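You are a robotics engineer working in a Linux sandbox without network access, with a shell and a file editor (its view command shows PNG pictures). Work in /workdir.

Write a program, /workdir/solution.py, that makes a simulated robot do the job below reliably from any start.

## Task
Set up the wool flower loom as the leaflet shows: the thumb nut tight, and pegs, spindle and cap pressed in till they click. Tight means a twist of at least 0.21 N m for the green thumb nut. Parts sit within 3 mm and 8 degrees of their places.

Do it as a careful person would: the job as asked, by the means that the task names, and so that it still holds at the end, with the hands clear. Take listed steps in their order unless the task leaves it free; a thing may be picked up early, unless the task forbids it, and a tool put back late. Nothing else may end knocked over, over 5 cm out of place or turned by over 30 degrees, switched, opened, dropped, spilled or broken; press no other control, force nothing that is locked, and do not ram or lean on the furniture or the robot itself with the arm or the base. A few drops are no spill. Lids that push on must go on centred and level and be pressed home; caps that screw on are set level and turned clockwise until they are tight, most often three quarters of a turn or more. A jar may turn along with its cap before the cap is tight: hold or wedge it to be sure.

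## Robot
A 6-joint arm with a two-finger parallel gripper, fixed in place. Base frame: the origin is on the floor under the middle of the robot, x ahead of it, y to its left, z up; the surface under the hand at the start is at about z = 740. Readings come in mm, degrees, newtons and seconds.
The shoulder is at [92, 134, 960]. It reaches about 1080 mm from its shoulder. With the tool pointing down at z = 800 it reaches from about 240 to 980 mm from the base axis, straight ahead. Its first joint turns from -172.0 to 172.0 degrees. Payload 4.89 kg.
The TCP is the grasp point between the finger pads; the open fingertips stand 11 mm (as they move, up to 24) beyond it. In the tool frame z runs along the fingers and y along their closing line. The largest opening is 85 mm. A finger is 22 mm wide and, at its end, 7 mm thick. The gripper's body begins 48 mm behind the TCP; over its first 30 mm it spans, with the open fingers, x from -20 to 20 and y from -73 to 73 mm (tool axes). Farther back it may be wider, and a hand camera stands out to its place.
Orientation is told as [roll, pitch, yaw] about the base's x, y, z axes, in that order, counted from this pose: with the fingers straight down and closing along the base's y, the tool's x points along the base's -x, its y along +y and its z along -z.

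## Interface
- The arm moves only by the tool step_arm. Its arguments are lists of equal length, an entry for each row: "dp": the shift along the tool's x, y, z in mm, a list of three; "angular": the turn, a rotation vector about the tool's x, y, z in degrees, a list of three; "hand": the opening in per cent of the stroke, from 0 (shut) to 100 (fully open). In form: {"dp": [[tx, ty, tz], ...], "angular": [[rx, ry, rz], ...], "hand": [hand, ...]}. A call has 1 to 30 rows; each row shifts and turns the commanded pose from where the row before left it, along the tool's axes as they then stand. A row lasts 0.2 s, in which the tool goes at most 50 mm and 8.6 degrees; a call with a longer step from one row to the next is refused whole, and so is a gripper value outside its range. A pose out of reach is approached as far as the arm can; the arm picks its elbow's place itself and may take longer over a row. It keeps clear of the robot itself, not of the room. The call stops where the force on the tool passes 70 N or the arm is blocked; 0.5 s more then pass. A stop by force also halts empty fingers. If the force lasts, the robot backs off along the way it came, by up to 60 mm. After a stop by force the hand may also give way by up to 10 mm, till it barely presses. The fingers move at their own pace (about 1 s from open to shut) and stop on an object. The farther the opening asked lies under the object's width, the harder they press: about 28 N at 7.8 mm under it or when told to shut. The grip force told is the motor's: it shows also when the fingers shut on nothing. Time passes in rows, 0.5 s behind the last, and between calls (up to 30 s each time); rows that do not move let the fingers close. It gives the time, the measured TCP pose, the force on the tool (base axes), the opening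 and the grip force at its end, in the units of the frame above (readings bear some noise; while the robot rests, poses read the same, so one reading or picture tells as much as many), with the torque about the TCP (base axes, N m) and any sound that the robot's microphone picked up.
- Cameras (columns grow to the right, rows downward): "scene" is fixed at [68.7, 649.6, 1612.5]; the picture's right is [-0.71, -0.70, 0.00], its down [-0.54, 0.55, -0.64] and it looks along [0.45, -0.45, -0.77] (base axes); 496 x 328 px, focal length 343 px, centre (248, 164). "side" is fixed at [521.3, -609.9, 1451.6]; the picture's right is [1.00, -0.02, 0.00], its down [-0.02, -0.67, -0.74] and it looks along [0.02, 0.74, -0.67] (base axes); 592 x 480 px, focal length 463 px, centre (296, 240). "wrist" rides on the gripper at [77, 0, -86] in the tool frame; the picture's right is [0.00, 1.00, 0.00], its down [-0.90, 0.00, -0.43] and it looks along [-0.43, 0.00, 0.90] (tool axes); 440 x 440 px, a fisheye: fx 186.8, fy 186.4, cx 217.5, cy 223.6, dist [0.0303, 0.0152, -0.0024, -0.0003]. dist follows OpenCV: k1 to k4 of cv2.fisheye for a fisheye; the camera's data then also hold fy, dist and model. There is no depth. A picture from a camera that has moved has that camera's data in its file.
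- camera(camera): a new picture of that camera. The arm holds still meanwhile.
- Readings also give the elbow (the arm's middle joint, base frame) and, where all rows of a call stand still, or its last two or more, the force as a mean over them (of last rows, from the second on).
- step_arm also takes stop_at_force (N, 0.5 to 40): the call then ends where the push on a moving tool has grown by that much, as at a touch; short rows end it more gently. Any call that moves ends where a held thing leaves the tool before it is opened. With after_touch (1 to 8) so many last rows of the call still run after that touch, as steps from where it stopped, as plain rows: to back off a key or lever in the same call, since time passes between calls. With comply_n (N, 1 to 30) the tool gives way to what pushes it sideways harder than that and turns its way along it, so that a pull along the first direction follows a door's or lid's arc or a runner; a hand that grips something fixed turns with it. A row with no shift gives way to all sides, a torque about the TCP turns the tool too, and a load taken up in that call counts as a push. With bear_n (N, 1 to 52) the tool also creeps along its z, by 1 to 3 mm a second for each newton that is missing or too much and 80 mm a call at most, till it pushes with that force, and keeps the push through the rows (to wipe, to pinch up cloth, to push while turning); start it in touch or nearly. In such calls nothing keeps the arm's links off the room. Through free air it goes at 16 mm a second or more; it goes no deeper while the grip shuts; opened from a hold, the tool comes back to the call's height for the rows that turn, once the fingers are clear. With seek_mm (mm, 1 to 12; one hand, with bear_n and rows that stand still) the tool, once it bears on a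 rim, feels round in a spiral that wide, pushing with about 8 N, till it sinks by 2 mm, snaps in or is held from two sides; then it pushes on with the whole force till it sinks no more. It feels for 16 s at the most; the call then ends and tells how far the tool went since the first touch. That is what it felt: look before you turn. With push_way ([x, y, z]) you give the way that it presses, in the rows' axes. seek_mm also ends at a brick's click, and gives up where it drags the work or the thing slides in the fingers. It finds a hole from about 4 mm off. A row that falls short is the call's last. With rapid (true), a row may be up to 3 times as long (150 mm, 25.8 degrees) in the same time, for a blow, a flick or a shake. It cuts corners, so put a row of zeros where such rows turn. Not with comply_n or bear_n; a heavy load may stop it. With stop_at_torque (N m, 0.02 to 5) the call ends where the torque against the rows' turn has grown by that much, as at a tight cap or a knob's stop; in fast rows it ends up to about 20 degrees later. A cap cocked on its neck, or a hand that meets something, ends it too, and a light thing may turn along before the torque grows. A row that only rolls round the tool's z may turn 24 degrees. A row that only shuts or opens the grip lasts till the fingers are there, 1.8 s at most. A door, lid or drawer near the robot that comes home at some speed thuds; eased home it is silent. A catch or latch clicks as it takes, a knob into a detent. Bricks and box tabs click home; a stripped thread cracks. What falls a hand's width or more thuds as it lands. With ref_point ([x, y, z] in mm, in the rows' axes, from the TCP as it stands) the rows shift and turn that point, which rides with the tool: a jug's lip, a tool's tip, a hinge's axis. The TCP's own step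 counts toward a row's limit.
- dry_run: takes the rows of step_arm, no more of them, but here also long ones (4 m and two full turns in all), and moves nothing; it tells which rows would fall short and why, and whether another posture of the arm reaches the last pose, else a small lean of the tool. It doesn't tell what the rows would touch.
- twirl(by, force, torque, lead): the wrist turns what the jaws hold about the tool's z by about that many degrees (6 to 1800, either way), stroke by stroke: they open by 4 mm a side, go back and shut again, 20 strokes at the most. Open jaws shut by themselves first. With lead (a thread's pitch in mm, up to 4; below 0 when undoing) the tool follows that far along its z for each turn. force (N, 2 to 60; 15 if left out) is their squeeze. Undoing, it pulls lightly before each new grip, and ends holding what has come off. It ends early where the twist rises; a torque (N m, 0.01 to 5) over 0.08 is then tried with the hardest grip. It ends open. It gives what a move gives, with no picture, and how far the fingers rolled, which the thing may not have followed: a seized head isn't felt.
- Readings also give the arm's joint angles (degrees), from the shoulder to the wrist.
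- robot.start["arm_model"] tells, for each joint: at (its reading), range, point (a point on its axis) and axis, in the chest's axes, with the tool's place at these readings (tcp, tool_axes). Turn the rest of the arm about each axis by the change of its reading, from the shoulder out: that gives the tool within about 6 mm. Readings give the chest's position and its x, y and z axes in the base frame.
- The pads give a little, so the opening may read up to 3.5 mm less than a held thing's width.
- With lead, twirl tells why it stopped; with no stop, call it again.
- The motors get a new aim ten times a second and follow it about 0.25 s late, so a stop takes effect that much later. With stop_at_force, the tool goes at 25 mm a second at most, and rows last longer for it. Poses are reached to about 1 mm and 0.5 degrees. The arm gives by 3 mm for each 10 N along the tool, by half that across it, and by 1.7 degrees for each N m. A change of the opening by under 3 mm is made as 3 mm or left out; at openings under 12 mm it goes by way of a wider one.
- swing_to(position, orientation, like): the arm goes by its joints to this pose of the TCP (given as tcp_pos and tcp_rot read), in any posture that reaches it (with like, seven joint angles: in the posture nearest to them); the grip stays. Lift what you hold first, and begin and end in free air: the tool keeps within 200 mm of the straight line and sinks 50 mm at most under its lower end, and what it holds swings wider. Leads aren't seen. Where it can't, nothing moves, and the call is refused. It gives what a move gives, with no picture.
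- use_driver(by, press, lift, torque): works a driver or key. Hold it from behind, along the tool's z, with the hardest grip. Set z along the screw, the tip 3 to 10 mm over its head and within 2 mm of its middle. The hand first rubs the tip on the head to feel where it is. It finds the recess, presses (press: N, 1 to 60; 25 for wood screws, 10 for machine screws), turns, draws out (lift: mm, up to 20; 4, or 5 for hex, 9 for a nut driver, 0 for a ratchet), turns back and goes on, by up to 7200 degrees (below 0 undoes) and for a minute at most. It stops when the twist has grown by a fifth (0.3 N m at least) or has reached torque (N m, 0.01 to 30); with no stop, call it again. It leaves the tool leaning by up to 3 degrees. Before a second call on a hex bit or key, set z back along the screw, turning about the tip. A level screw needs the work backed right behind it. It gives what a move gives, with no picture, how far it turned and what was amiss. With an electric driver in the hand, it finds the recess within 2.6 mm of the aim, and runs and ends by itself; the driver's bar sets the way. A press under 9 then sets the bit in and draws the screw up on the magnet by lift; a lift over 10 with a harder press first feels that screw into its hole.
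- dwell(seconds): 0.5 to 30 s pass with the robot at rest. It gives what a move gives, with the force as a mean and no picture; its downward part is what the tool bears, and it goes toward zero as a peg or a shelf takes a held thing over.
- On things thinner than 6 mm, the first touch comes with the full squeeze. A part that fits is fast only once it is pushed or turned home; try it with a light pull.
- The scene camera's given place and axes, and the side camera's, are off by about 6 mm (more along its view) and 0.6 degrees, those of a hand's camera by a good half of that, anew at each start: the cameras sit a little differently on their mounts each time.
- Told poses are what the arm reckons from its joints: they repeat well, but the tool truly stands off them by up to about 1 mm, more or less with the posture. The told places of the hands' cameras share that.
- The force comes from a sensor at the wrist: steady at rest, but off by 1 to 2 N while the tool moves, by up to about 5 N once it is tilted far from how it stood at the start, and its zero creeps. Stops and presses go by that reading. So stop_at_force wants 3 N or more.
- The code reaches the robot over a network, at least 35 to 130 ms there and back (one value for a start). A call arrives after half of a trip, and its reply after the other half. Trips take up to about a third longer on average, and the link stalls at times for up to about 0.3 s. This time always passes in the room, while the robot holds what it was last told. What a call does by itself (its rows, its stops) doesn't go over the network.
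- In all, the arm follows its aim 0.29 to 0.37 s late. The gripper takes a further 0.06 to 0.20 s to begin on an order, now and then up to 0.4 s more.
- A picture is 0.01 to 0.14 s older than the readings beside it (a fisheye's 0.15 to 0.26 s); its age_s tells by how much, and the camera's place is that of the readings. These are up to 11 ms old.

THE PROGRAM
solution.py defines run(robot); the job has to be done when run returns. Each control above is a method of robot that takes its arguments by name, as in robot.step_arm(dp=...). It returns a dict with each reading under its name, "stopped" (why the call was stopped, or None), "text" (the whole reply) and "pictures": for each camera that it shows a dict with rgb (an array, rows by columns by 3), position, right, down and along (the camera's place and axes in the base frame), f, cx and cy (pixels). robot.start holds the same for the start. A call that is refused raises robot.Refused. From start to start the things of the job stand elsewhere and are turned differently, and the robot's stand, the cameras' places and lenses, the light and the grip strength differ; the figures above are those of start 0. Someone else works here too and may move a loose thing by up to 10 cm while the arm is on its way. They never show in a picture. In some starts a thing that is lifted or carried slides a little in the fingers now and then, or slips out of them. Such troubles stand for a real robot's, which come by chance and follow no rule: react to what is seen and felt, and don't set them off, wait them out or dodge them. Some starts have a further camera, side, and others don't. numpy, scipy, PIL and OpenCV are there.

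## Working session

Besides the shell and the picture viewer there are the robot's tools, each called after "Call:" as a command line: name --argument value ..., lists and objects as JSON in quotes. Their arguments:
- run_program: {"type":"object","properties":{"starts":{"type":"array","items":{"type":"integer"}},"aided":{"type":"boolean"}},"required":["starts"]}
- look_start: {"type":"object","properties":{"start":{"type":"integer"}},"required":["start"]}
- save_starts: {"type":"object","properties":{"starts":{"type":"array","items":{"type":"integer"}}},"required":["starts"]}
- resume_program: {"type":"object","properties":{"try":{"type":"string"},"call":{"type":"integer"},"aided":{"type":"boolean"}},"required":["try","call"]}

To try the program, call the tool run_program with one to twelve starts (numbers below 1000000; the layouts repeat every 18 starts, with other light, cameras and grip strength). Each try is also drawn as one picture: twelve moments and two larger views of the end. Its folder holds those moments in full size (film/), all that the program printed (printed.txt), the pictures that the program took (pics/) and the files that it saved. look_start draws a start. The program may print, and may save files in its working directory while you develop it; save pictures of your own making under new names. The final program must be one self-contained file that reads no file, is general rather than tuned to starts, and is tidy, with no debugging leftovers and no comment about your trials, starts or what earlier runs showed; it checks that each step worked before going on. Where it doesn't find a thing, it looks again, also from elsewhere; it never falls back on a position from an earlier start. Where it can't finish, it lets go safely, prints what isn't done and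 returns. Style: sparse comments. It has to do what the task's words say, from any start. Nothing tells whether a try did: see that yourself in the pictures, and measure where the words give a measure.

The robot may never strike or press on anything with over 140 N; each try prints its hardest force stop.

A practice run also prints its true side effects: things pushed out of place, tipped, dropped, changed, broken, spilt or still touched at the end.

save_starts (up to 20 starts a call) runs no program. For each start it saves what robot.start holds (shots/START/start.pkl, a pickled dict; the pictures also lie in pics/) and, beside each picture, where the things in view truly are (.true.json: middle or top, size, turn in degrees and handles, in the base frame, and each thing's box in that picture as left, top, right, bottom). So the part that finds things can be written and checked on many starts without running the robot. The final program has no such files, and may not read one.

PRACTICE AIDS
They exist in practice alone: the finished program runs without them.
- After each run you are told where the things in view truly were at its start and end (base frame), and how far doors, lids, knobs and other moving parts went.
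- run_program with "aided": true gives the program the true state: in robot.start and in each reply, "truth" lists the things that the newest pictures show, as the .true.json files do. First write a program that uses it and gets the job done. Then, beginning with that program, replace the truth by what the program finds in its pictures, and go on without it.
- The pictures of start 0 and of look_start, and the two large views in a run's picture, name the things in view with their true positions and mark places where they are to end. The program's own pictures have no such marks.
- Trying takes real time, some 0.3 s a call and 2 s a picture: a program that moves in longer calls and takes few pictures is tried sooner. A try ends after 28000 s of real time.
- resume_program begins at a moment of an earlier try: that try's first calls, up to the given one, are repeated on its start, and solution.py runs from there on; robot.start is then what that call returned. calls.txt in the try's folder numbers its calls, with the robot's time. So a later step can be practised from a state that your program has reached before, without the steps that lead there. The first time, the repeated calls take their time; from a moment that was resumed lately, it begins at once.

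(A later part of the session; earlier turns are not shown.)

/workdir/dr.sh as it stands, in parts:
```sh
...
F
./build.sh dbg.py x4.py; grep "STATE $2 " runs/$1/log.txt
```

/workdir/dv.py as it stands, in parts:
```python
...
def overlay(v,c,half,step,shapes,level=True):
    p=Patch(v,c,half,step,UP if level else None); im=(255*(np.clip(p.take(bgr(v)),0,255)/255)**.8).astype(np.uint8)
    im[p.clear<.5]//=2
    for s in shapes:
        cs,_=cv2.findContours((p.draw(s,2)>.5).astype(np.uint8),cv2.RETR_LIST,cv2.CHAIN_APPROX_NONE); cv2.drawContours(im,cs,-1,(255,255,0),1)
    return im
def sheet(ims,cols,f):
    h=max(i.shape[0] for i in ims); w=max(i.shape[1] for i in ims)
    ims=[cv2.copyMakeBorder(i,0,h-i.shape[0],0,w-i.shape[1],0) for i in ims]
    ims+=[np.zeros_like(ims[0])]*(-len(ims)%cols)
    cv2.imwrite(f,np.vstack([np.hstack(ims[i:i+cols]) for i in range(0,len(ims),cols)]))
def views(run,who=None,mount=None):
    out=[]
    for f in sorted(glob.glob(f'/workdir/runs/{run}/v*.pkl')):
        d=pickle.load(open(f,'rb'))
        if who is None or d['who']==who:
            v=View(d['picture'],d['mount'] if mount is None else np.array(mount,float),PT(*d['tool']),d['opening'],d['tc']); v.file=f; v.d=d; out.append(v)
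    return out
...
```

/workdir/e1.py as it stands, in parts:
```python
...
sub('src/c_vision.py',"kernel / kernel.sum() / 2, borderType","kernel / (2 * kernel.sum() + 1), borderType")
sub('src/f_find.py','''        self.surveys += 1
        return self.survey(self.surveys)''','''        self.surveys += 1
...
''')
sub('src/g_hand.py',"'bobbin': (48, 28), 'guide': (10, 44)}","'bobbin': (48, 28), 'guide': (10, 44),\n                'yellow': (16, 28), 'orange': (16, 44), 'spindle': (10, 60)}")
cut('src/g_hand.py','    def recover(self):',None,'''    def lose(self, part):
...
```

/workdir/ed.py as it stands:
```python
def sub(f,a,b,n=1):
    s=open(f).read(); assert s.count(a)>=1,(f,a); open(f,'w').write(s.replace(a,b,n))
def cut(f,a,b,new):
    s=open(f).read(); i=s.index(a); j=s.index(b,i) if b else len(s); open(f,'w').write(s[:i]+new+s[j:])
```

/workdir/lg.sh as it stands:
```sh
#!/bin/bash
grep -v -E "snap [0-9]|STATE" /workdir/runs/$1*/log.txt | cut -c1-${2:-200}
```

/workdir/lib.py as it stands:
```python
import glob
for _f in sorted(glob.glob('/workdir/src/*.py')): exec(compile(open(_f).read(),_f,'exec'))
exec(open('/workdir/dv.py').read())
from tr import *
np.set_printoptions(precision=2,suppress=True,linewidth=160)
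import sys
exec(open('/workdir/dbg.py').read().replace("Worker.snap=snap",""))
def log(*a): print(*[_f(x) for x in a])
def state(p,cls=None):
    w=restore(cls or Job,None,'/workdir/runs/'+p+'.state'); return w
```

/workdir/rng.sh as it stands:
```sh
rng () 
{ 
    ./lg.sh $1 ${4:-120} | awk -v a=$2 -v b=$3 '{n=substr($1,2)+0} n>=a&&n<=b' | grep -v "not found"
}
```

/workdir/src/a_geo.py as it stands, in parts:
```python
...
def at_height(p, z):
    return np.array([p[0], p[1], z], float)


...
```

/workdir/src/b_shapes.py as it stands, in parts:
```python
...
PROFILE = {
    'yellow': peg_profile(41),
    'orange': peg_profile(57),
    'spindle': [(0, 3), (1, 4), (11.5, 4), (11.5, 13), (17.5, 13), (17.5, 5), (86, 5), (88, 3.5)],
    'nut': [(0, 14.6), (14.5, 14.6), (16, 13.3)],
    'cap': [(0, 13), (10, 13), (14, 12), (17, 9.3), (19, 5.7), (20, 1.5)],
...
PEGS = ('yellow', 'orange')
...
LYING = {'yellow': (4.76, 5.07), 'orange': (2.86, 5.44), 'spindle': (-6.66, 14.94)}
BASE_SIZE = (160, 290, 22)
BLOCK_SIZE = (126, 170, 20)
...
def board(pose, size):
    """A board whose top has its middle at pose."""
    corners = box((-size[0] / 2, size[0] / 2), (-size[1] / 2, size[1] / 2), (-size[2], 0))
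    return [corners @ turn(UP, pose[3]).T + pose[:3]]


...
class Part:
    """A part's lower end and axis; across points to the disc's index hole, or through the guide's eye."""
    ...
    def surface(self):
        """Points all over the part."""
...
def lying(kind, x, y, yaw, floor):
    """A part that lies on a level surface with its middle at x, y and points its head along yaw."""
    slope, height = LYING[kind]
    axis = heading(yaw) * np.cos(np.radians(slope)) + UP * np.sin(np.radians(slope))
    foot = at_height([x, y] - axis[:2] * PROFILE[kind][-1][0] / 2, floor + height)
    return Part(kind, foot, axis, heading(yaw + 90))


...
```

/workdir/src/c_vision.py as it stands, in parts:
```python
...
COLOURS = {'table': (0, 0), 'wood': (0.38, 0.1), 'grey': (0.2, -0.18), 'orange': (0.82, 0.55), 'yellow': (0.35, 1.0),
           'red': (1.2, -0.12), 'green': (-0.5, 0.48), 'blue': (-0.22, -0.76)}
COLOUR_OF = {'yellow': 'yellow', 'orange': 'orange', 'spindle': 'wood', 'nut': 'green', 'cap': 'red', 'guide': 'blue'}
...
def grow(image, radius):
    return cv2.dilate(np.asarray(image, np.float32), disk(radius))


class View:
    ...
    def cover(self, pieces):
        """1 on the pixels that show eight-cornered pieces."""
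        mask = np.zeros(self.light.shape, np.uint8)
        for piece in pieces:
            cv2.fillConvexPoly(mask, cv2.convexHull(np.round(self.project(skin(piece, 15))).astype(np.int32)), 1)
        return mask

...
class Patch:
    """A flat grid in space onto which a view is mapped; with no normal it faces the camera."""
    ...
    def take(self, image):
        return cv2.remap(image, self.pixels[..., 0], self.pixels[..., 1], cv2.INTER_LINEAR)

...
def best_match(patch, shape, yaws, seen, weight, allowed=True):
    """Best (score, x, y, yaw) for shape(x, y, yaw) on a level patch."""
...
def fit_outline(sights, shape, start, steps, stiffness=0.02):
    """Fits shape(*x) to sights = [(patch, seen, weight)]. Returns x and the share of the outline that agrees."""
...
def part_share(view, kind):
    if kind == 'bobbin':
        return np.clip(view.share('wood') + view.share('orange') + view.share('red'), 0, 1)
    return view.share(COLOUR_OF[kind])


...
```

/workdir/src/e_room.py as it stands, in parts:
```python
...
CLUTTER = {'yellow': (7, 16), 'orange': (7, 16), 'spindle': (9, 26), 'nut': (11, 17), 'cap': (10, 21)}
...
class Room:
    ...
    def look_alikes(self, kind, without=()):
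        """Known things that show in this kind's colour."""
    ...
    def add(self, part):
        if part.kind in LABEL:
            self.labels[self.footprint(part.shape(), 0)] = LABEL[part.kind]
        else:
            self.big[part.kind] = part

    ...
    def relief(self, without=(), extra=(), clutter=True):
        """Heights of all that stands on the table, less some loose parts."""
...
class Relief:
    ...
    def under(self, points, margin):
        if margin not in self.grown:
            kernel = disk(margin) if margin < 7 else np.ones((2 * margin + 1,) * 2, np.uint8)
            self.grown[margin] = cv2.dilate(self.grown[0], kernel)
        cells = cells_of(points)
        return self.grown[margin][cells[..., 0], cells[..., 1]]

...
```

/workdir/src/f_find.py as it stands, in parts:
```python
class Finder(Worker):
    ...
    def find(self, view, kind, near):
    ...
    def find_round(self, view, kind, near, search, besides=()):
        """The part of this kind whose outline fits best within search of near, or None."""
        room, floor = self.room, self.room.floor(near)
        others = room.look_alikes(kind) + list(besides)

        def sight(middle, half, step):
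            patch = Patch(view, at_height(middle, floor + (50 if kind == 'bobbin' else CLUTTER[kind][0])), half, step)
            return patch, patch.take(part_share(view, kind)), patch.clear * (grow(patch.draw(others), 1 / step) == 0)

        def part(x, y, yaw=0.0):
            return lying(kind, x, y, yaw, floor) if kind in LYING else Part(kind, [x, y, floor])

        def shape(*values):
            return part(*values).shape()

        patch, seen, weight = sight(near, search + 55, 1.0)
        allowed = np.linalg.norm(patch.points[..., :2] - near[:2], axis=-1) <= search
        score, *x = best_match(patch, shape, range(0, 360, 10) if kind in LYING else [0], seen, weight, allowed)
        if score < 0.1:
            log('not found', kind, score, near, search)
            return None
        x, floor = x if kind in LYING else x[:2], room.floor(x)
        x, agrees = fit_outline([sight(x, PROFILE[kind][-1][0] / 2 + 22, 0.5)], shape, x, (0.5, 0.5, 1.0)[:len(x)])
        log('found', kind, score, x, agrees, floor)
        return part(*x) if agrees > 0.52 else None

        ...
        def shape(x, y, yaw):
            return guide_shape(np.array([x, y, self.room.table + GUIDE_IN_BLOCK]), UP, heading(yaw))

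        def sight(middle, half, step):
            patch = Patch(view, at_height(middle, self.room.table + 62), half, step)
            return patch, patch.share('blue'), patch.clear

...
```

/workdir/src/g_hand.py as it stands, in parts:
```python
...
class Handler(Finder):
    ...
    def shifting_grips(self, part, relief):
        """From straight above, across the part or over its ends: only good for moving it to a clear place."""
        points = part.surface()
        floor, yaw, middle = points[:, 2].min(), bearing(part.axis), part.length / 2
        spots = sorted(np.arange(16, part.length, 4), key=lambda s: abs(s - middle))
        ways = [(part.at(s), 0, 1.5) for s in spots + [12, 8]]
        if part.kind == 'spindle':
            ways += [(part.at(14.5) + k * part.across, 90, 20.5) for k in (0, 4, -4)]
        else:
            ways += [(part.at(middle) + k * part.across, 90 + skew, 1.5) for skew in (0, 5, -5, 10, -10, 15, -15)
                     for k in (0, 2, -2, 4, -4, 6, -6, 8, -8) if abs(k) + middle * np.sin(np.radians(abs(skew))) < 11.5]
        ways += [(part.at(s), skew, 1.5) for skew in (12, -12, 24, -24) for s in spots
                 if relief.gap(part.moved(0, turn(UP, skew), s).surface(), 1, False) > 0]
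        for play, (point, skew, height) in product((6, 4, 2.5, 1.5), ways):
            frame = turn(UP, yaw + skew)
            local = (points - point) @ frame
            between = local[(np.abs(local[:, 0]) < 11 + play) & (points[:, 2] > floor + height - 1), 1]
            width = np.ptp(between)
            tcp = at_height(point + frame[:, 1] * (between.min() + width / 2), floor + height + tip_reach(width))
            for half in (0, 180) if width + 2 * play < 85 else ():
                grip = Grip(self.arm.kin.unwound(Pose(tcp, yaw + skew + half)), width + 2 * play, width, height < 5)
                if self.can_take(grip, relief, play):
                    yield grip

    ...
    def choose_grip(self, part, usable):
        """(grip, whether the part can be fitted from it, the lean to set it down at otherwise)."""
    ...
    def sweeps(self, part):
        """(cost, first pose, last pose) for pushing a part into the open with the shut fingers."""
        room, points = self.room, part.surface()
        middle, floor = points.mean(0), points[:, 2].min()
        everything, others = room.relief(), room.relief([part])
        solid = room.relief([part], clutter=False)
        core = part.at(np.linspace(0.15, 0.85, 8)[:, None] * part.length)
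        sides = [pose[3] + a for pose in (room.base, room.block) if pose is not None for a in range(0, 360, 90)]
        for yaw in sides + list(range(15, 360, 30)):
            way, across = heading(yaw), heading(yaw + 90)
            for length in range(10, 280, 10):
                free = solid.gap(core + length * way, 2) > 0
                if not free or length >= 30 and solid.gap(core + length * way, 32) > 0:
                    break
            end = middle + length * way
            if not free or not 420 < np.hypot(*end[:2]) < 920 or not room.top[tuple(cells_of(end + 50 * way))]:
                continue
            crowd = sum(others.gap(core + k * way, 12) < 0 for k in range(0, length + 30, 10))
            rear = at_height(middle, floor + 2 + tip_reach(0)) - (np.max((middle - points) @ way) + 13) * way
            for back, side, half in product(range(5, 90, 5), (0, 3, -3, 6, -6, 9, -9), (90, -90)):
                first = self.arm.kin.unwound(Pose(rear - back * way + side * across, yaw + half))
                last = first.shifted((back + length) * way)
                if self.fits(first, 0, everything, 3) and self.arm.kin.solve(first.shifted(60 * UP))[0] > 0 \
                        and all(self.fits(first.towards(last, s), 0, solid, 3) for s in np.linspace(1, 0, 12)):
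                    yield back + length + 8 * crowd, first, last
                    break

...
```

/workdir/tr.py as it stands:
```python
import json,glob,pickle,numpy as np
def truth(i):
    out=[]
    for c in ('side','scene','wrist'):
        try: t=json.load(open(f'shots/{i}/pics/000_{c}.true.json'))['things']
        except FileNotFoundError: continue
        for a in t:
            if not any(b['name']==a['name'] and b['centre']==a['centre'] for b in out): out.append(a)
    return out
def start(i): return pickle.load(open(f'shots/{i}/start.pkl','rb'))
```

View /workdir/v/a.png

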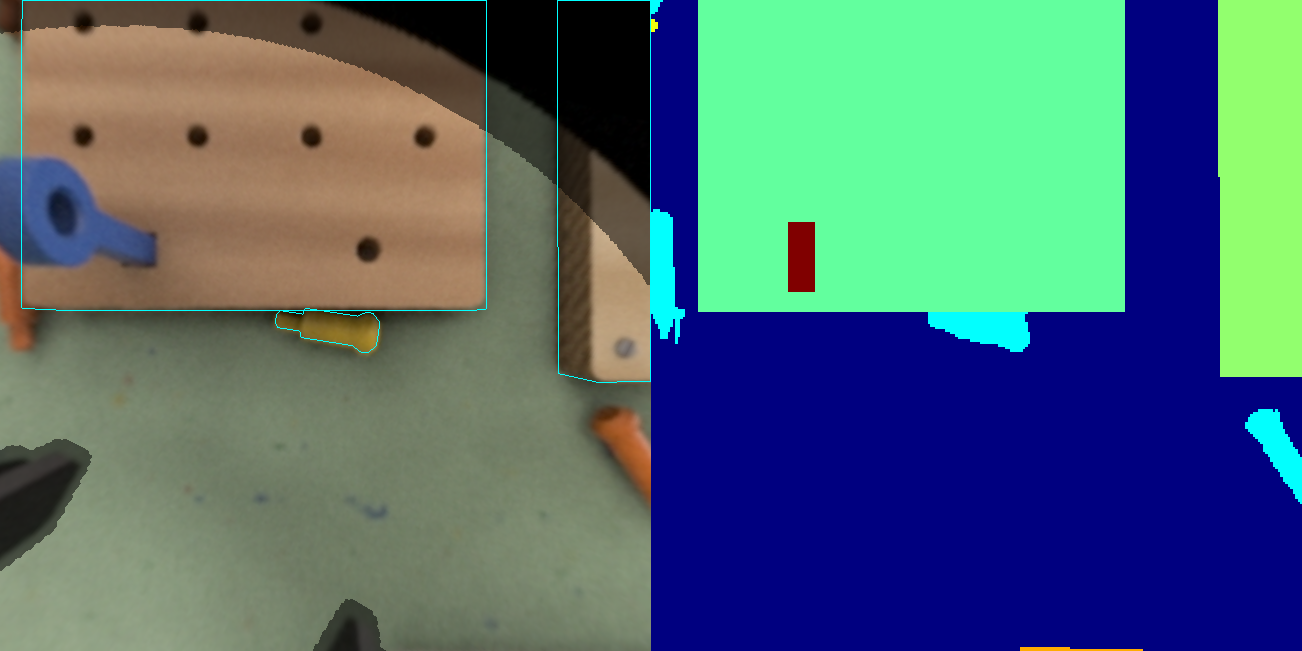

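```bash
cd /workdir; python3 - <<'E'
from ed import *
sub('src/g_hand.py',"""                     for k in (0, 2, -2, 4, -4, 6, -6, 8, -8) if abs(k)""","""                     for k in sorted(range(-10, 11), key=abs) if abs(k)""")
sub('src/g_hand.py',"(0, 3, -3, 6, -6, 9, -9), (90, -90)","(0, 3, -3, 6, -6, 9, -9, 12, -12), (90, -90)")
E
cat > t10.py <<'E'
from lib import *
import time
from multiprocessing import Pool
def one(seed):
    w=state('040_start113/s3'); room=w.room; room.labels[:]=0
    rng=np.random.default_rng(seed)
    kind=['yellow','orange','spindle','cap'][seed%4]
    solid=room.relief(clutter=False)
    while True:
        x,y=rng.uniform(520,800),rng.uniform(-170,440)
        yaw=rng.choice([0,90,180,270])+rng.normal(0,12) if rng.random()<.7 else rng.uniform(0,360)
        part=lying(kind,x,y,yaw,room.table) if kind in LYING else Part(kind,[x,y,room.table])
        pts=part.surface()
        if solid.under(pts,0).max()==0 and solid.under(pts,2).max()>0: break
    room.add(part); t=time.time()
    grip,fit,lean=w.choose_grip(part,lambda p,g:True)
    s=None if grip else len(list(w.sweeps(part)))
    return kind,round(x),round(y),round(yaw),grip is not None,s,round(time.time()-t,1)
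if __name__=='__main__':
    import os
    with Pool(os.cpu_count()) as p: r=p.map(one,range(240))
    print(os.cpu_count(),'max t',max(x[-1] for x in r))
    for k in ['yellow','orange','spindle','cap']:
        q=[x for x in r if x[0]==k]; print(k,'grip',sum(x[4] for x in q),'sweep',sum(bool(x[5]) for x in q),'none',[x[1:4] for x in q if not x[4] and not x[5]])
E
OMP_NUM_THREADS=1 timeout 550 python3 t10.py
```

```text
2 max t 1.3
yellow grip 59 sweep 1 none []
orange grip 60 sweep 0 none []
spindle grip 59 sweep 1 none []
cap grip 27 sweep 33 none []
```

```bash
cd /workdir; . ./rng.sh; rng 040_start121 280 345 150 | grep -v poses; echo; rng 040_start111 444 460 150; echo;  rng 040_start120 30 62 190; echo; rng 040_start120 415 440 150; echo; rng 040_start119 478 500 150
```

```text
[282] found orange 0.16 [476.4, -36.33, 9.12] 0.58 739.7
[282] fetch ('orange', [448.29, -40.84, 745.14], [0.986, 0.158, 0.05], 99.1) True None (-180.0, 37.14, 25, 12)
[284] still orange [1.0, -0.5] 0.29
[287] touch [0.31, 0.06, -0.8]
[290] gripped orange 12 11.7 41.7 [0.41, -0.14, 0.1]
[297] push 5 [-0.61, -0.64, 6.23] 
[298] push 15 [-0.81, -0.44, 6.33] 
[305] FAULT the orange has not stayed in its place 
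[315] inspected ('orange', [617.57, 176.85, 780.56], [0.852, 0.523, 0.008], -58.2) 0.75 [639.39, 190.78, 775.7]
[315] fetch ('orange', [617.6, 176.87, 781.14], [0.851, 0.523, 0.05], 121.6) False None (-0.0, 0.0, 28.0, 16.0)
[317] still orange [0.0, 0.0] -0.0
[321] touch [-0.34, 0.23, -1.71]
[324] gripped orange 16.0 15.6 42.3 [-0.24, 0.53, 0.29]
[337] inspected ('orange', [739.69, 231.19, 743.7], [0.022, -0.998, 0.057], -178.5) 0.89 [740.29, 199.22, 743.7]
[337] fetch ('orange', [739.69, 231.2, 745.14], [0.022, -0.999, 0.05], 1.3) True None (180.0, 37.14, 25, 12)
[339] still orange [-0.5, 0.5] -0.09
[343] touch [0.47, 0.47, -1.1]

[445] still bobbin [-0.5, 0.5] 0.89
[449] gripped bobbin 48 46.9 36.9 [-0.03, -0.01, 0.12]
[454] push 5 [-0.45, -0.5, 46.61] 
[455] push 6 [-0.55, -0.8, 54.71] 
[456] seek [0.08, -0.42, 71.38] [-1.0, -0.3, -14.2] stopped in row 3: it sank and bears agai 
[457] push 6 [0.09, -0.45, 71.37] 
[459] ===== 13 the cap

[30] base height 0.1
[32] bolt [654.63, 305.75, 806.1] [654.59, 306.38, 806.1]
[32] ===== 1 the disc
[34] fetch ('disc', [474.51, 488.67, 740.1], [-0.0, -0.0, 1.0], -91.7) True None (177.8, 0.0, 50, 34)
[36] still None
[36] MISSED the disc has been moved
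[42] fetch ('disc', [545.4, 529.63, 740.1], [-0.0, -0.0, 1.0], -93.7) True None (196.0, 0.0, 50, 34)
[44] still [0.01, -0.2, -0.28]
[48] gripped disc 34 34.0 43.5 [-0.4, 0.17, 0.4]
[51] in hand ('disc', [655.4, 307.17, 822.4], [-0.001, 0.002, 1.0], -67.4) ('disc', [654.39, 307.56, 822.26], [-0.001, 0.002, 1.0], -67.4)
[54] push 5 [-0.29, 0.12, 3.74] 
[55] push 10 [-0.17, 0.28, 4.04] 
[56] seek [0.58, 1.28, 46.43] [-0.7, -0.9, -0.2] stopped in row 3: it sank and bears agai 
[57] push 10 [0.48, 1.28, 46.53] 
[61] disc ('disc', [654.25, 305.41, 761.9], [-0.001, 0.001, 1.0], -67.7)
[61] ===== 2 the nut

[416] touch [0.5, 0.07, -1.15]
[419] gripped spindle 10 10.0 42.9 [-0.2, 0.77, 0.05]
[424] push 5 [-0.69, -0.03, 1.24] 
[425] push 15 [-0.56, -0.06, 1.45] 
[426] seek [0.58, 1.26, 10.28] [0.0, 0.5, -1.4]  
[427] push 15 [0.33, 0.78, 11.38] snap
[434] rests [0.35, 0.35, -0.4]
[435] pressed [0.45, 0.35, -0.3] snap
[436] ===== 12 the bobbin
[439] found bobbin 0.9 [611.14, 676.39] 0.98 740.1
[439] fetch ('bobbin', [611.14, 676.39, 740.1], [0.0, 0.0, 1.0], 0.0) True None (47.9, 0.0, 64, 48)

[480] touch [-0.1, -0.32, -1.15]
[483] gripped spindle 10 9.7 35.0 [-0.1, -0.52, -0.05]
[488] push 5 [-0.21, 0.15, 1.34] 
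[489] push 15 [-0.91, -0.41, 2.27] 
[490] seek [2.63, -0.91, 11.4] [-1.0, 1.4, -2.0]  
[491] push 15 [1.6, -1.17, 12.7] snap
[497] rests [0.45, -0.92, -0.5]
[498] pressed [0.45, -0.82, -0.5] snap
[499] ===== 12 the bobbin
```

```bash
cd /workdir; grep -H "push 15" runs/03[5-8]*/log.txt runs/040*/log.txt | grep -v snap | sed 's/runs\///; s/\/log.txt//' ; grep -H "push 15" runs/03[5-8]*/log.txt runs/040*/log.txt | wc -l; cat > t9.py <<'E'
from lib import *
vs=[v for v in views('040_start121') if 275<=v.d['call']<=290]
print([(v.file[-8:],v.d['who'],v.d['call']) for v in vs])
part=lying('orange',476.4,-36.33,9.12,739.7)
sheet([overlay(v,np.array([476,-36,747.]),70,0.3,[part.shape()]) for v in vs],3,'v/a.png')
E
python3 t9.py
```

```text
038_start101:[416] push 15 [-1.15, -0.24, 0.57] 
038_start102:[427] push 15 [-0.54, 0.16, 9.81] 
038_start103:[393] push 15 [-1.06, 0.05, 3.0] 
038_start105:[370] push 15 [-0.38, -1.11, 8.26] 
038_start106:[347] push 15 [-0.4, -0.64, 9.7] 
038_start107:[382] push 15 [-0.13, -0.17, 10.27] 
038_start108:[396] push 15 [-0.98, -0.34, 8.75] 
038_start12:[403] push 15 [-0.35, -0.22, -0.13] 
038_start12:[405] push 15 [-3.67, -2.1, 13.69] 
040_start112:[390] push 15 [-0.41, 0.11, 9.96] 
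040_start114:[281] push 15 [-0.14, -0.01, 1.25] 
040_start114:[438] push 15 [-0.83, -0.25, 1.07] 
040_start116:[337] push 15 [-0.38, -0.21, 5.96] 
040_start117:[249] push 15 [-1.16, 0.68, 7.46] 
040_start117:[433] push 15 [-0.6, -0.79, 10.48] 
040_start119:[489] push 15 [-0.91, -0.41, 2.27] 
040_start120:[425] push 15 [-0.56, -0.06, 1.45] 
040_start121:[298] push 15 [-0.81, -0.44, 6.33] 
151
[('v042.pkl', 'look', 282), ('v043.pkl', 'descend', 284)]
```

View /workdir/v/a.png

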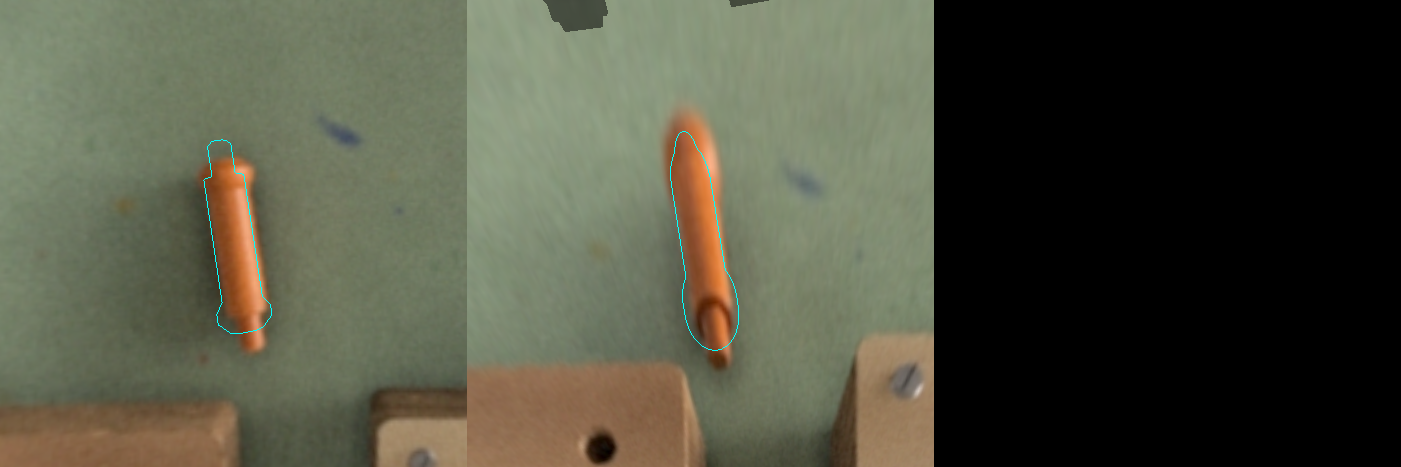

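```bash
cd /workdir; . ./rng.sh; rng 040_start121 262 283 170; grep -H -E "\] found (yellow|orange|spindle|cap|nut|bobbin)" runs/038*/log.txt runs/040*/log.txt | sed 's/runs\///; s/\/log.txt//' | awk '$4<0.45 || $(NF-1)<0.8' ; grep -H -E "\] found (yellow|orange|spindle|cap|nut|bobbin)" runs/038*/log.txt runs/040*/log.txt | wc -l; sed -n '/^def best_match/,/^def [a-z_]*(/p' src/c_vision.py;  sed -n '/^def fit_outline/,/^def [a-z_]*(/p' src/c_vision.py
```

```text
[267] rests [0.23, 0.1, 0.0]
[268] pressed [1.73, -0.0, 0.0] snap
[269] ===== 8 an orange peg
[271] found orange 0.69 [556.62, -15.7, 154.84] 0.95 739.7
[271] fetch ('orange', [582.39, -27.81, 745.14], [-0.904, 0.425, 0.05], -115.2) False None None
[271] sweep room ([601.44, -15.7, 765.59], -89.9, 0.0) ([506.44, -15.8, 765.59], -89.9, 0.0) 4
[273] still orange [0.0, 0.0] 0.59
[277] swept room [-1.34, -0.8, 0.21] [1.1, -0.1, 0.4]
[282] found orange 0.16 [476.4, -36.33, 9.12] 0.58 739.7
[282] fetch ('orange', [448.29, -40.84, 745.14], [0.986, 0.158, 0.05], 99.1) True None (-180.0, 37.14, 25, 12)
038_start101:[149] found yellow 0.5 [516.15, 334.36, 17.14] 0.79 740.0
038_start101:[344] found orange 0.49 [541.85, 165.85, 189.8] 0.75 740.0
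038_start104:[61] found nut 0.38 [611.38, 700.46] 0.77 740.3
038_start106:[53] found nut 0.47 [551.46, 479.07] 0.79 741.2
038_start108:[110] found orange 0.48 [524.15, 37.92, 332.71] 0.76 740.0
038_start108:[120] found yellow 0.48 [478.51, 51.24, 334.51] 0.79 740.0
038_start109:[53] found nut 0.47 [800.31, 700.11] 0.76 739.6
038_start110:[315] found orange 0.5 [574.81, 269.24, 27.09] 0.77 739.3
040_start111:[52] found nut 0.45 [409.06, 634.0] 0.79 739.5
040_start111:[173] found yellow 0.54 [419.12, 399.95, 186.97] 0.79 739.5
040_start111:[347] found orange 0.49 [700.53, -100.23, 201.77] 0.75 739.5
040_start112:[137] found yellow 0.53 [810.32, 56.92, 9.99] 0.79 740.3
040_start112:[345] found orange 0.39 [619.67, -120.55, 5.2] 0.73 740.3
040_start114:[53] found nut 0.51 [865.3, 651.84] 0.78 740.1
040_start114:[68] found nut 0.51 [865.64, 651.88] 0.79 740.1
040_start114:[166] found yellow 0.45 [566.6, 186.23, 261.9] 0.79 740.1
040_start115:[55] found nut 0.47 [326.59, 633.68] 0.79 740.2
040_start115:[260] found orange 0.42 [533.42, 376.68, 192.69] 0.71 740.2
040_start116:[152] found yellow 0.49 [623.61, -239.61, 16.57] 0.78 740.6
040_start116:[177] found yellow 0.5 [525.78, -140.59, 193.14] 0.77 740.6
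040_start118:[74] found nut 0.4 [786.2, 734.92] 0.72 740.5
040_start118:[307] found orange 0.43 [608.27, 196.89, 25.47] 0.76 740.5
040_start119:[145] found yellow 0.5 [515.37, 333.01, 17.51] 0.76 740.0
040_start121:[163] found yellow 0.45 [527.58, -280.26, 219.61] 0.74 739.7
040_start121:[188] found yellow 0.44 [476.48, -135.24, 175.75] 0.73 739.7
040_start121:[205] found yellow 0.35 [479.85, -220.4, 205.21] 0.68 739.7
040_start121:[282] found orange 0.16 [476.4, -36.33, 9.12] 0.58 739.7
040_start122:[249] found orange 0.43 [677.5, -171.89, 352.28] 0.73 739.7
468
def best_match(patch, shape, yaws, seen, weight, allowed=True):
    """Best (score, x, y, yaw) for shape(x, y, yaw) on a level patch."""
    middle = patch.point(np.array(patch.shape) // 2)
    best = (-1.0, middle[0], middle[1], 0.0)
    for yaw in yaws:
        score = match_map(patch.draw(shape(middle[0], middle[1], yaw), 2), seen, weight)
        score = np.where(allowed, score, -1)
        cell = np.unravel_index(np.argmax(score), score.shape)
        best = max(best, (float(score[cell]), *patch.point(cell)[:2], float(yaw)))
    return best


def fit_outline(sights, shape, start, steps, stiffness=0.02):
def fit_outline(sights, shape, start, steps, stiffness=0.02):
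    """Fits shape(*x) to sights = [(patch, seen, weight)]. Returns x and the share of the outline that agrees."""
    x, steps = np.array(start, float), np.asarray(steps, float)
    for sigma, rounds in ((3.0, 3), (1.3, 4)):
        def misfit(values):
            pieces = shape(*values)
            return np.concatenate([blur(w * (p.draw(pieces, 3) - seen), sigma).ravel() for p, seen, w in sights])

        for _ in range(rounds):
            J = np.array([(misfit(x + d) - misfit(x - d)) / 2 for d in np.diag(steps)], float)
            pull = stiffness * (x - start) / steps
            change = np.clip(np.linalg.solve(J @ J.T + stiffness * np.eye(len(x)), -J @ misfit(x) - pull), -4, 4)
            x += change * steps
            if np.abs(change).max() < 0.08:
                break
    drawn = [(p.draw(shape(*x), 3), seen, w) for p, seen, w in sights]
    return x, sum((d * w * (seen > 0.5)).sum() for d, seen, w in drawn) / (sum((d * w).sum() for d, _, w in drawn) + 20)


def overlap(sights, pieces):
```

```bash
cd /workdir; python3 - <<'E'
from ed import *
sub('src/f_find.py',"""        patch, seen, weight = sight(near, search + 55, 1.0)
        allowed = np.linalg.norm(patch.points[..., :2] - near[:2], axis=-1) <= search
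        score, *x = best_match(patch, shape, range(0, 360, 10) if kind in LYING else [0], seen, weight, allowed)
        if score < 0.1:
            log('not found', kind, score, near, search)
            return None
""","""        x = near
        for radius in (search, 16):  # the second round frees a match from the rim of the first
            patch, seen, weight = sight(x, radius + 55, 1.0)
            allowed = np.linalg.norm(patch.points[..., :2] - x[:2], axis=-1) <= radius
            score, *x = best_match(patch, shape, range(0, 360, 10) if kind in LYING else [0], seen, weight, allowed)
            if score < 0.1:
                log('not found', kind, score, near, search)
                return None
""")
E
cat > t9.py <<'E'
from lib import *
w=state('040_start121/s7')
v=[v for v in views('040_start121') if v.d['call']==282][0]
for near in ([454,-16],[460,-16],[465,-16],[470,-16],[500,-16],[505,-50],[440,-40],[480,-60]):
    w.find(v,'orange',np.array([*near,739.7]))
E
python3 t9.py
```

```text
not found orange -0.17 [454.0, -16.0, 739.7] 22
found orange 0.27 [482.52, -35.31, 187.5] 0.64 739.7
not found orange 0.04 [460.0, -16.0, 739.7] 22
found orange 0.27 [482.52, -35.31, 187.5] 0.64 739.7
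found orange 0.26 [482.52, -35.31, 187.5] 0.64 739.7
found orange 0.27 [482.52, -35.31, 187.5] 0.64 739.7
not found orange 0.09 [500.0, -16.0, 739.7] 22
found orange 0.27 [482.52, -35.31, 187.5] 0.64 739.7
not found orange -0.01 [505.0, -50.0, 739.7] 22
found orange 0.27 [482.52, -35.31, 187.5] 0.64 739.7
not found orange -0.14 [440.0, -40.0, 739.7] 22
found orange 0.27 [482.52, -35.31, 187.5] 0.64 739.7
not found orange 0.08 [480.0, -60.0, 739.7] 22
found orange 0.27 [482.52, -35.31, 187.5] 0.64 739.7
```

```bash
cd /workdir; sed -n 1,135p src/c_vision.py; cat > t9.py <<'E'
from lib import *
ims=[]
for run,call,kind,x in (('040_start121',282,'orange',(482.5,-35.3,187.5)),('040_start121',205,'yellow',(479.85,-220.4,205.2)),('040_start115',260,'orange',(533.42,376.68,192.69)),('040_start112',345,'orange',(619.67,-120.55,5.2))):
    v=[v for v in views(run) if v.d['call']==call][0]
    part=lying(kind,*x,v.d['table']); c=np.array([*x[:2],v.d['table']+7])
    p=Patch(v,c,40,0.3); a=overlay(v,c,40,0.3,[part.shape()])
    b=cv2.cvtColor((p.take(part_share(v,kind))*255).astype(np.uint8),cv2.COLOR_GRAY2BGR)
    ims+=[np.vstack([a,b])]
sheet(ims,4,'v/a.png')
E
python3 t9.py
```

```text
# Colours as (log R/G, log G/B), counted from the colour of the table.
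COLOURS = {'table': (0, 0), 'wood': (0.38, 0.1), 'grey': (0.2, -0.18), 'orange': (0.82, 0.55), 'yellow': (0.35, 1.0),
           'red': (1.2, -0.12), 'green': (-0.5, 0.48), 'blue': (-0.22, -0.76)}
COLOUR_OF = {'yellow': 'yellow', 'orange': 'orange', 'spindle': 'wood', 'nut': 'green', 'cap': 'red', 'guide': 'blue'}


def blur(image, sigma):
    return cv2.GaussianBlur(image, (0, 0), sigma)


def disk(radius):
    r = int(np.ceil(radius))
    return (np.hypot(*np.mgrid[-r:r + 1, -r:r + 1]) <= radius + 1e-6).astype(np.uint8)


def grow(image, radius):
    return cv2.dilate(np.asarray(image, np.float32), disk(radius))


class View:
    """A picture of the fisheye on the wrist; mount corrects the camera's told place."""

    def __init__(self, picture, mount, tool, opening, table_colour=None):
        self.picture, self.tool, self.opening = picture, tool, opening
        self.focal = np.array([picture['f'], picture['fy']], float)
        self.middle = np.array([picture['cx'], picture['cy']], float)
        self.place(mount)
        self.rgb = np.asarray(picture['rgb'], np.float32)
        logs = np.log(blur(self.rgb, 0.6) + 6)
        self.light = self.rgb.mean(2)
        self.chroma = np.dstack([logs[..., 0] - logs[..., 1], logs[..., 1] - logs[..., 2]])
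        self.clear = self.unhidden()
        self.table_colour = self.find_table_colour() if table_colour is None else table_colour
        self.shares = {}

    def place(self, mount):
        axes = np.array([self.picture[k] for k in ('right', 'down', 'along')], float)
        self.eye = np.asarray(self.picture['position'], float) + mount[:3] @ axes
        self.axes = Rotation.from_rotvec(np.radians(mount[3:6])).as_matrix() @ axes

    def project(self, points):
        q = (np.asarray(points, float) - self.eye) @ self.axes.T
        r = np.hypot(q[..., 0], q[..., 1]) + 1e-9
        t = np.minimum(np.arctan2(r, q[..., 2]), 1.6)
        k, s = self.picture['dist'], t * t
        scale = t * (1 + s * (k[0] + s * (k[1] + s * (k[2] + s * k[3])))) / r
        return self.middle + self.focal * q[..., :2] * scale[..., None]

    def cover(self, pieces):
        """1 on the pixels that show eight-cornered pieces."""
        mask = np.zeros(self.light.shape, np.uint8)
        for piece in pieces:
            cv2.fillConvexPoly(mask, cv2.convexHull(np.round(self.project(skin(piece, 15))).astype(np.int32)), 1)
        return mask

    def unhidden(self):
        """1 where the picture shows the room, 0 on the hand and outside the lens's circle."""
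        hand = self.cover(map(self.tool.world, finger_pieces(self.opening) + body_pieces(self.opening) + WRIST_PIECES[:1]))
        rows, cols = np.indices(hand.shape)
        inside = np.hypot(cols - self.middle[0], rows - self.middle[1]) < 0.46 * hand.shape[0]
        return (inside & (grow(hand, 3) == 0)).astype(np.float32)

    def find_table_colour(self):
        a, b = self.chroma[..., 0], self.chroma[..., 1]
        lit = (self.clear > 0) & (self.light > 30)
        green = lit & (b - a > 0.5 * (np.percentile((b - a)[lit], 80) + 0.1))
        if green.sum() < 2000:
            raise Failed('the table is not in view')
        return np.median(self.chroma[green], 0)

    def share(self, colour):
        """How surely each pixel has this colour, from 0 to 1."""
        if colour not in self.shares:
            own, c = np.array(COLOURS[colour]), self.chroma - self.table_colour
            ways = [(np.array(other), own - other) for name, other in COLOURS.items() if name != colour]
            lead = np.min([(c - other) @ way / (way @ way) for other, way in ways], 0)
            self.shares[colour] = np.clip(0.5 + 1.8 * (lead - 0.5), 0, 1).astype(np.float32)
        return self.shares[colour]


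class Patch:
    """A flat grid in space onto which a view is mapped; with no normal it faces the camera."""

    def __init__(self, view, middle, half, step, normal=UP):
        self.view, self.step = view, step
        middle = np.asarray(middle, float)
        self.normal = unit(view.eye - middle) if normal is None else normal
        u = unit(np.cross(view.axes[0] if normal is None else heading(90), self.normal))
        self.axes = np.array([u, np.cross(self.normal, u)])
        count = np.round(np.broadcast_to(half, 2) / step).astype(int)
        self.origin = middle - step * count @ self.axes
        self.shape = tuple(2 * count + 1)
        self.points = self.point(np.moveaxis(np.indices(self.shape), 0, -1))
        self.pixels = view.project(self.points).astype(np.float32)
        self.clear = self.take(view.clear)

    def point(self, cell):
        return self.origin + self.step * np.asarray(cell, float) @ self.axes

    def take(self, image):
        return cv2.remap(image, self.pixels[..., 0], self.pixels[..., 1], cv2.INTER_LINEAR)

    def share(self, colour):
        return self.take(self.view.share(colour))

    def draw(self, pieces, fine=1):
        """The outline of a shape as the view's camera sees it."""
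        canvas = np.zeros((self.shape[0] * fine, self.shape[1] * fine), np.uint8)
        eye = self.view.eye
        depth = (eye - self.origin) @ self.normal
        for piece in pieces:
            d = piece - eye
            q = eye + d * (depth / np.maximum(-d @ self.normal, 0.05 * depth))[:, None]
            cells = ((q - self.origin) @ self.axes.T / self.step + 0.5) * fine - 0.5
            hull = cv2.convexHull(np.round(cells[:, ::-1] * 16).astype(np.int32))
            cv2.fillConvexPoly(canvas, hull, 255, cv2.LINE_8, 4)
        return cv2.resize(canvas, self.shape[::-1], interpolation=cv2.INTER_AREA).astype(np.float32) / 255


class Wool:
    """Stands in for a patch: against the boards it draws of a bobbin only the wool that is in sight."""

    def __init__(self, patch, boards):
        self.patch, self.boards = patch, patch.draw(boards)

    def draw(self, pieces, fine=1):
        flange = min(pieces[::2], key=lambda piece: np.linalg.norm(piece.mean(0) - self.patch.view.eye))
        wool = self.patch.draw(pieces[1:2], fine) * (1 - 0.99 * self.patch.draw([flange], fine))
        return self.boards * wool + (1 - self.boards) * self.patch.draw(pieces, fine)


def match_map(outline, seen, weight, rim=3):
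    """For each shift of an outline: how well it is filled with the colour, less how much lies round it."""
    band = grow(outline, rim + 1) - grow(outline, 1)
    rows, cols = np.nonzero(band + outline)
```

View /workdir/v/a.png

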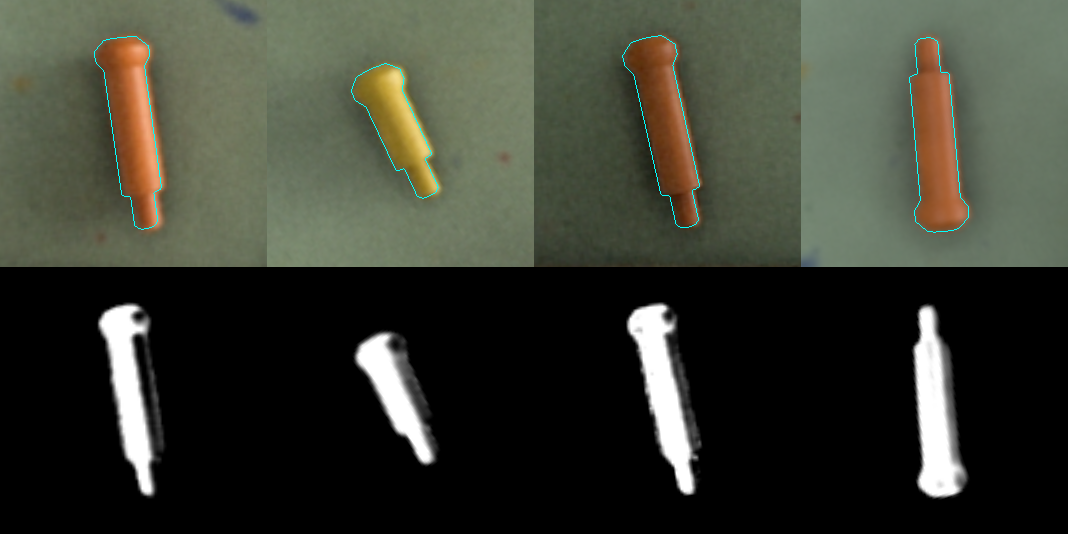

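```bash
cd /workdir; sed -n '/^def match_map/,/^def best_match/p' src/c_vision.py; sed -n '/^def part_share/,/^def fit_pose/p' src/c_vision.py; grep -n "^def " src/c_vision.py; sed -n '/^def offset_of/,/^def /p' src/c_vision.py
```

```text
def match_map(outline, seen, weight, rim=3):
    """For each shift of an outline: how well it is filled with the colour, less how much lies round it."""
    band = grow(outline, rim + 1) - grow(outline, 1)
    rows, cols = np.nonzero(band + outline)
    middle = np.array(outline.shape) // 2
    r, c = np.abs(rows - middle[0]).max(), np.abs(cols - middle[1]).max()
    cut = np.s_[middle[0] - r:middle[0] + r + 1, middle[1] - c:middle[1] + c + 1]

    def mean(image, kernel):
        return cv2.filter2D(image, -1, kernel[cut] / kernel.sum(), borderType=cv2.BORDER_CONSTANT)

    return mean(weight * (2 * seen - 1), outline) - 0.6 * mean(weight * seen, band)


def best_match(patch, shape, yaws, seen, weight, allowed=True):
def part_share(view, kind):
    if kind == 'bobbin':
        return np.clip(view.share('wood') + view.share('orange') + view.share('red'), 0, 1)
    return view.share(COLOUR_OF[kind])


def fallen_share(view, kind, boards):
    """Against the wooden boards a bobbin shows by its wool, and the spindle by being redder."""
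    if kind == 'bobbin':
        wool = np.clip((view.chroma[..., 0] - view.table_colour[0] - 0.48) / 0.12, 0, 1) * (1 - view.share('red'))
        return np.clip(wool + view.share('wood') * (1 - grow(view.cover(boards), 2)), 0, 1).astype(np.float32)
    share = view.share(COLOUR_OF[kind])
    for piece in boards if kind == 'spindle' else ():
        top = (grow(1 - view.cover([np.repeat(piece[1::2], 2, 0)]), 2) == 0) & (share * view.clear > 0.5)
        if top.any():
            red, lit = blur(view.chroma[..., 0], 0.7), view.light > 0.35 * np.median(view.light[top])
            redder = np.clip((red - np.median(red[top]) - 0.03) / 0.05, 0, 1) * lit
            share = (share * np.where(top, redder, 1 - grow(view.cover([piece]), 2))).astype(np.float32)
    return share


def silhouette(patch, share, weight):
    """Where a part shows, its edge halfway between its own colour and that round it."""
    core = (patch.take(share) * weight > 0.5).astype(np.float32)
    rim, chroma = grow(core, 2.5 / patch.step), patch.take(patch.view.chroma)
    outside = grow(rim, 3) > rim
    if not core.any() or not outside.any():
        return core
    ground = np.median(chroma[outside], 0)
    way = np.median(chroma[core > 0], 0) - ground
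    return np.maximum(core, rim * np.clip(2 * (chroma - ground) @ way / (way @ way + 1e-3) - 0.5, 0, 1)).astype(np.float32)


def offset_of(view, part, hiding=()):
    """How far a part shows from where it is reckoned to be, and how well it matches there."""
    patch = Patch(view, part.at(part.length / 2), part.length / 2 + 45, 0.5, None)
    weight = patch.clear * (1 - patch.draw(hiding))
    score = match_map(patch.draw(part.shape(), 2), patch.take(part_share(view, part.kind)), weight)
    cells = np.moveaxis(np.indices(score.shape), 0, -1) - np.array(score.shape) // 2
    off = np.linalg.norm(cells, axis=-1) * patch.step
    best = np.unravel_index(np.argmax(np.where(off < 25, score - 0.012 * off, -9)), score.shape)
    return cells[best] * patch.step, score[best]
7:def blur(image, sigma):
11:def disk(radius):
16:def grow(image, radius):
132:def match_map(outline, seen, weight, rim=3):
146:def best_match(patch, shape, yaws, seen, weight, allowed=True):
158:def fit_outline(sights, shape, start, steps, stiffness=0.02):
177:def overlap(sights, pieces):
182:def fit_pose(sights, kind, middle, ground):
208:def dark_spot(view, near, radius, search):
226:def colour_spot(view, colour, ground, near, radius, hole=0.0, normal=UP):
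246:def fit_rings(view, disc, slack):
266:def find_disc(view, near, search, axis=UP, tilt=0.01):
295:def part_share(view, kind):
301:def fallen_share(view, kind, boards):
316:def silhouette(patch, share, weight):
328:def offset_of(view, part, hiding=()):
def offset_of(view, part, hiding=()):
    """How far a part shows from where it is reckoned to be, and how well it matches there."""
    patch = Patch(view, part.at(part.length / 2), part.length / 2 + 45, 0.5, None)
    weight = patch.clear * (1 - patch.draw(hiding))
    score = match_map(patch.draw(part.shape(), 2), patch.take(part_share(view, part.kind)), weight)
    cells = np.moveaxis(np.indices(score.shape), 0, -1) - np.array(score.shape) // 2
    off = np.linalg.norm(cells, axis=-1) * patch.step
    best = np.unravel_index(np.argmax(np.where(off < 25, score - 0.012 * off, -9)), score.shape)
    return cells[best] * patch.step, score[best]
```

```bash
cd /workdir; cat > t9.py <<'E'
from lib import *
import re
from multiprocessing import Pool
def lit_share(view,kind,boards,k=4,b=1):
    share=part_share(view,kind)
    own=np.array(COLOURS[COLOUR_OF[kind]])
    tinge=(view.chroma-view.table_colour)@own/(own@own)
    pale=np.clip(k*tinge-b,0,1)*grow(share>0.5,4)*(1-grow(view.cover(boards),1))
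    return np.maximum(share,pale).astype(np.float32)
def one(run):
    out=[]
    vs={v.d['call']:v for v in views(run,'look')}
    for l in open(f'runs/{run}/log.txt'):
        m=re.match(r'\[(\d+)\] found (yellow|orange|nut|cap) (\S+) \[(.*)\] (\S+) (\S+)',l)
        if not m or int(m[1]) not in vs: continue
        v=vs[int(m[1])]; kind=m[2]; x0=np.array(eval(m[4])); floor=float(m[6])
        boards=[board(p,s)[0] for p,s in ((v.d['base'],BASE_SIZE),(v.d['block'],BLOCK_SIZE)) if p is not None]
        shape=lambda x,y,a=0: (lying(kind,x,y,a,floor) if kind in LYING else Part(kind,[x,y,floor])).shape()
        r=[]
        for sh in (part_share(v,kind),lit_share(v,kind,boards)):
            p=Patch(v,at_height(x0,floor+CLUTTER[kind][0]),70,1.0); seen=p.take(sh)
            al=np.linalg.norm(p.points[...,:2]-x0[:2],axis=-1)<=12
            a0=round(x0[2]/10)*10 if kind in LYING else 0
            s,*x=best_match(p,shape,[a0-10,a0,a0+10],seen,p.clear,al)
            f=best_match(p,shape,[a0+170,a0+180,a0+190],seen,p.clear,al)[0]
            p=Patch(v,at_height(x0,floor+CLUTTER[kind][0]),PROFILE[kind][-1][0]/2+22,.5)
            x=x[:len(x0)]
            x,ag=fit_outline([(p,p.take(sh),p.clear)],shape,x,(.5,.5,1)[:len(x)])
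            r+=[s,s-f,ag]
        out.append((run,int(m[1]),kind,*r,np.linalg.norm(x[:2]-x0[:2])))
    return out
if __name__=='__main__':
    runs=[f.split('/')[-1] for f in sorted(glob.glob('runs/040*')+glob.glob('runs/038*'))]
    with Pool(2) as p: r=sum(p.map(one,runs),[])
    for k in ('yellow','orange','nut','cap'):
        a=np.array([x[3:] for x in r if x[2]==k]); print(k,len(a)); print(' min',a.min(0),'\n p10',np.percentile(a,10,0),'\n med',np.median(a,0),'\n max',a.max(0))
    for x in sorted([x for x in r if x[2] in PEGS],key=lambda x:x[7])[:5]: print(x[:3],np.array(x[3:]))
    for x in sorted(r,key=lambda x:-x[9])[:5]: print(x[:3],np.array(x[3:]))
E
OMP_NUM_THREADS=1 timeout 570 python3 t9.py
```

```text
yellow 178
 min [0.35 0.01 0.68 0.69 0.08 0.93 0.02] 
 p10 [0.55 0.21 0.82 0.81 0.26 0.96 0.04] 
 med [0.64 0.25 0.87 0.86 0.3  0.98 0.13] 
 max [0.82 0.31 0.96 0.95 0.36 0.99 0.7 ]
orange 169
 min [ 0.16 -0.11  0.58  0.67 -0.19  0.88  0.01] 
 p10 [0.53 0.12 0.82 0.79 0.13 0.99 0.05] 
 med [0.63 0.16 0.86 0.87 0.2  0.99 0.18] 
 max [0.8  0.23 0.96 0.96 0.28 0.99 4.06]
nut 29
 min [0.4  0.   0.71 0.62 0.   0.82 0.03] 
 p10 [0.47 0.   0.78 0.66 0.   0.84 0.04] 
 med [0.58 0.   0.81 0.69 0.   0.86 0.1 ] 
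 max [0.62 0.   0.83 0.82 0.   0.95 0.22]
cap 25
 min [0.72 0.   0.87 0.94 0.   0.99 0.02] 
 p10 [0.79 0.   0.92 0.96 0.   0.99 0.03] 
 med [0.82 0.   0.93 0.97 0.   0.99 0.04] 
 max [0.83 0.   0.96 0.98 0.   0.99 0.13]
('040_start121', 282, 'orange') [ 0.16 -0.11  0.58  0.67 -0.19  0.88  4.06]
('038_start103', 273, 'orange') [0.64 0.09 0.92 0.79 0.07 0.99 0.18]
('040_start114', 177, 'yellow') [0.57 0.01 0.86 0.74 0.08 0.95 0.56]
('040_start121', 271, 'orange') [0.7  0.1  0.95 0.79 0.09 0.99 0.11]
('038_start100', 354, 'orange') [0.5  0.12 0.86 0.74 0.11 0.98 0.03]
('040_start121', 282, 'orange') [ 0.16 -0.11  0.58  0.67 -0.19  0.88  4.06]
('040_start113', 132, 'yellow') [0.77 0.3  0.95 0.87 0.28 0.98 0.7 ]
('040_start115', 168, 'yellow') [0.67 0.28 0.88 0.89 0.33 0.99 0.7 ]
('040_start113', 144, 'yellow') [0.73 0.29 0.93 0.84 0.29 0.98 0.69]
('040_start113', 128, 'yellow') [0.77 0.31 0.94 0.86 0.29 0.98 0.69]
```

```bash
cd /workdir; python3 - <<'E'
from ed import *
sub('src/c_vision.py','''def fallen_share(view, kind, boards):''','''def lit_share(view, kind, boards):
    """A part's colour together with the pale highlights on it."""
    share = part_share(view, kind)
    if kind in ('spindle', 'bobbin'):
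        return share
    own = np.array(COLOURS[COLOUR_OF[kind]])
    tinge = (view.chroma - view.table_colour) @ own / (own @ own)
    others = sum(view.share(colour) for colour in {'yellow', 'orange'} - {kind}) + grow(view.cover(boards), 1)
    return np.maximum(share, np.clip(4 * tinge - 1, 0, 1) * grow(share > 0.5, 4) - others).astype(np.float32)


def fallen_share(view, kind, boards):''')
sub('src/f_find.py',"""        others = room.look_alikes(kind) + list(besides)
""","""        others, share = room.look_alikes(kind) + list(besides), lit_share(view, kind, room.boards())
""")
sub('src/f_find.py',"return patch, patch.take(part_share(view, kind)), patch.clear","return patch, patch.take(share), patch.clear")
E
cat > t9.py <<'E'
from lib import *
w=state('040_start121/s7')
v=[v for v in views('040_start121') if v.d['call']==282][0]
for near in ([454,-16],[465,-16],[500,-16],[440,-40]):
    w.find(v,'orange',np.array([*near,739.7]))
ims=[]
for run,call,kind in (('040_start114',177,'yellow'),('038_start103',273,'orange'),('040_start121',271,'orange'),('040_start113',132,'yellow')):
    import re
    l=[l for l in open(f'runs/{run}/log.txt') if l.startswith(f'[{call}] found {kind}')][0]
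    x=eval(re.search(r'\[[^\]]*,.*\]',l)[0])
    v=[v for v in views(run) if v.d['call']==call][0]
    boards=[board(p,s)[0] for p,s in ((v.d['base'],BASE_SIZE),(v.d['block'],BLOCK_SIZE)) if p is not None]
    part=lying(kind,*x,v.d['table']); c=np.array([*x[:2],v.d['table']+7])
    p=Patch(v,c,40,0.3); a=overlay(v,c,40,0.3,[part.shape()])
    b=cv2.cvtColor((p.take(lit_share(v,kind,boards))*255).astype(np.uint8),cv2.COLOR_GRAY2BGR)
    ims+=[np.vstack([a,b])]
sheet(ims,4,'v/a.png')
E
python3 t9.py
```

```text
found orange 0.67 [482.78, -35.06, 188.34] 0.96 739.7
found orange 0.86 [482.79, -35.06, 188.29] 0.96 739.7
found orange 0.87 [482.79, -35.06, 188.29] 0.96 739.7
found orange 0.62 [478.26, -35.98, 8.98] 0.87 739.7
```

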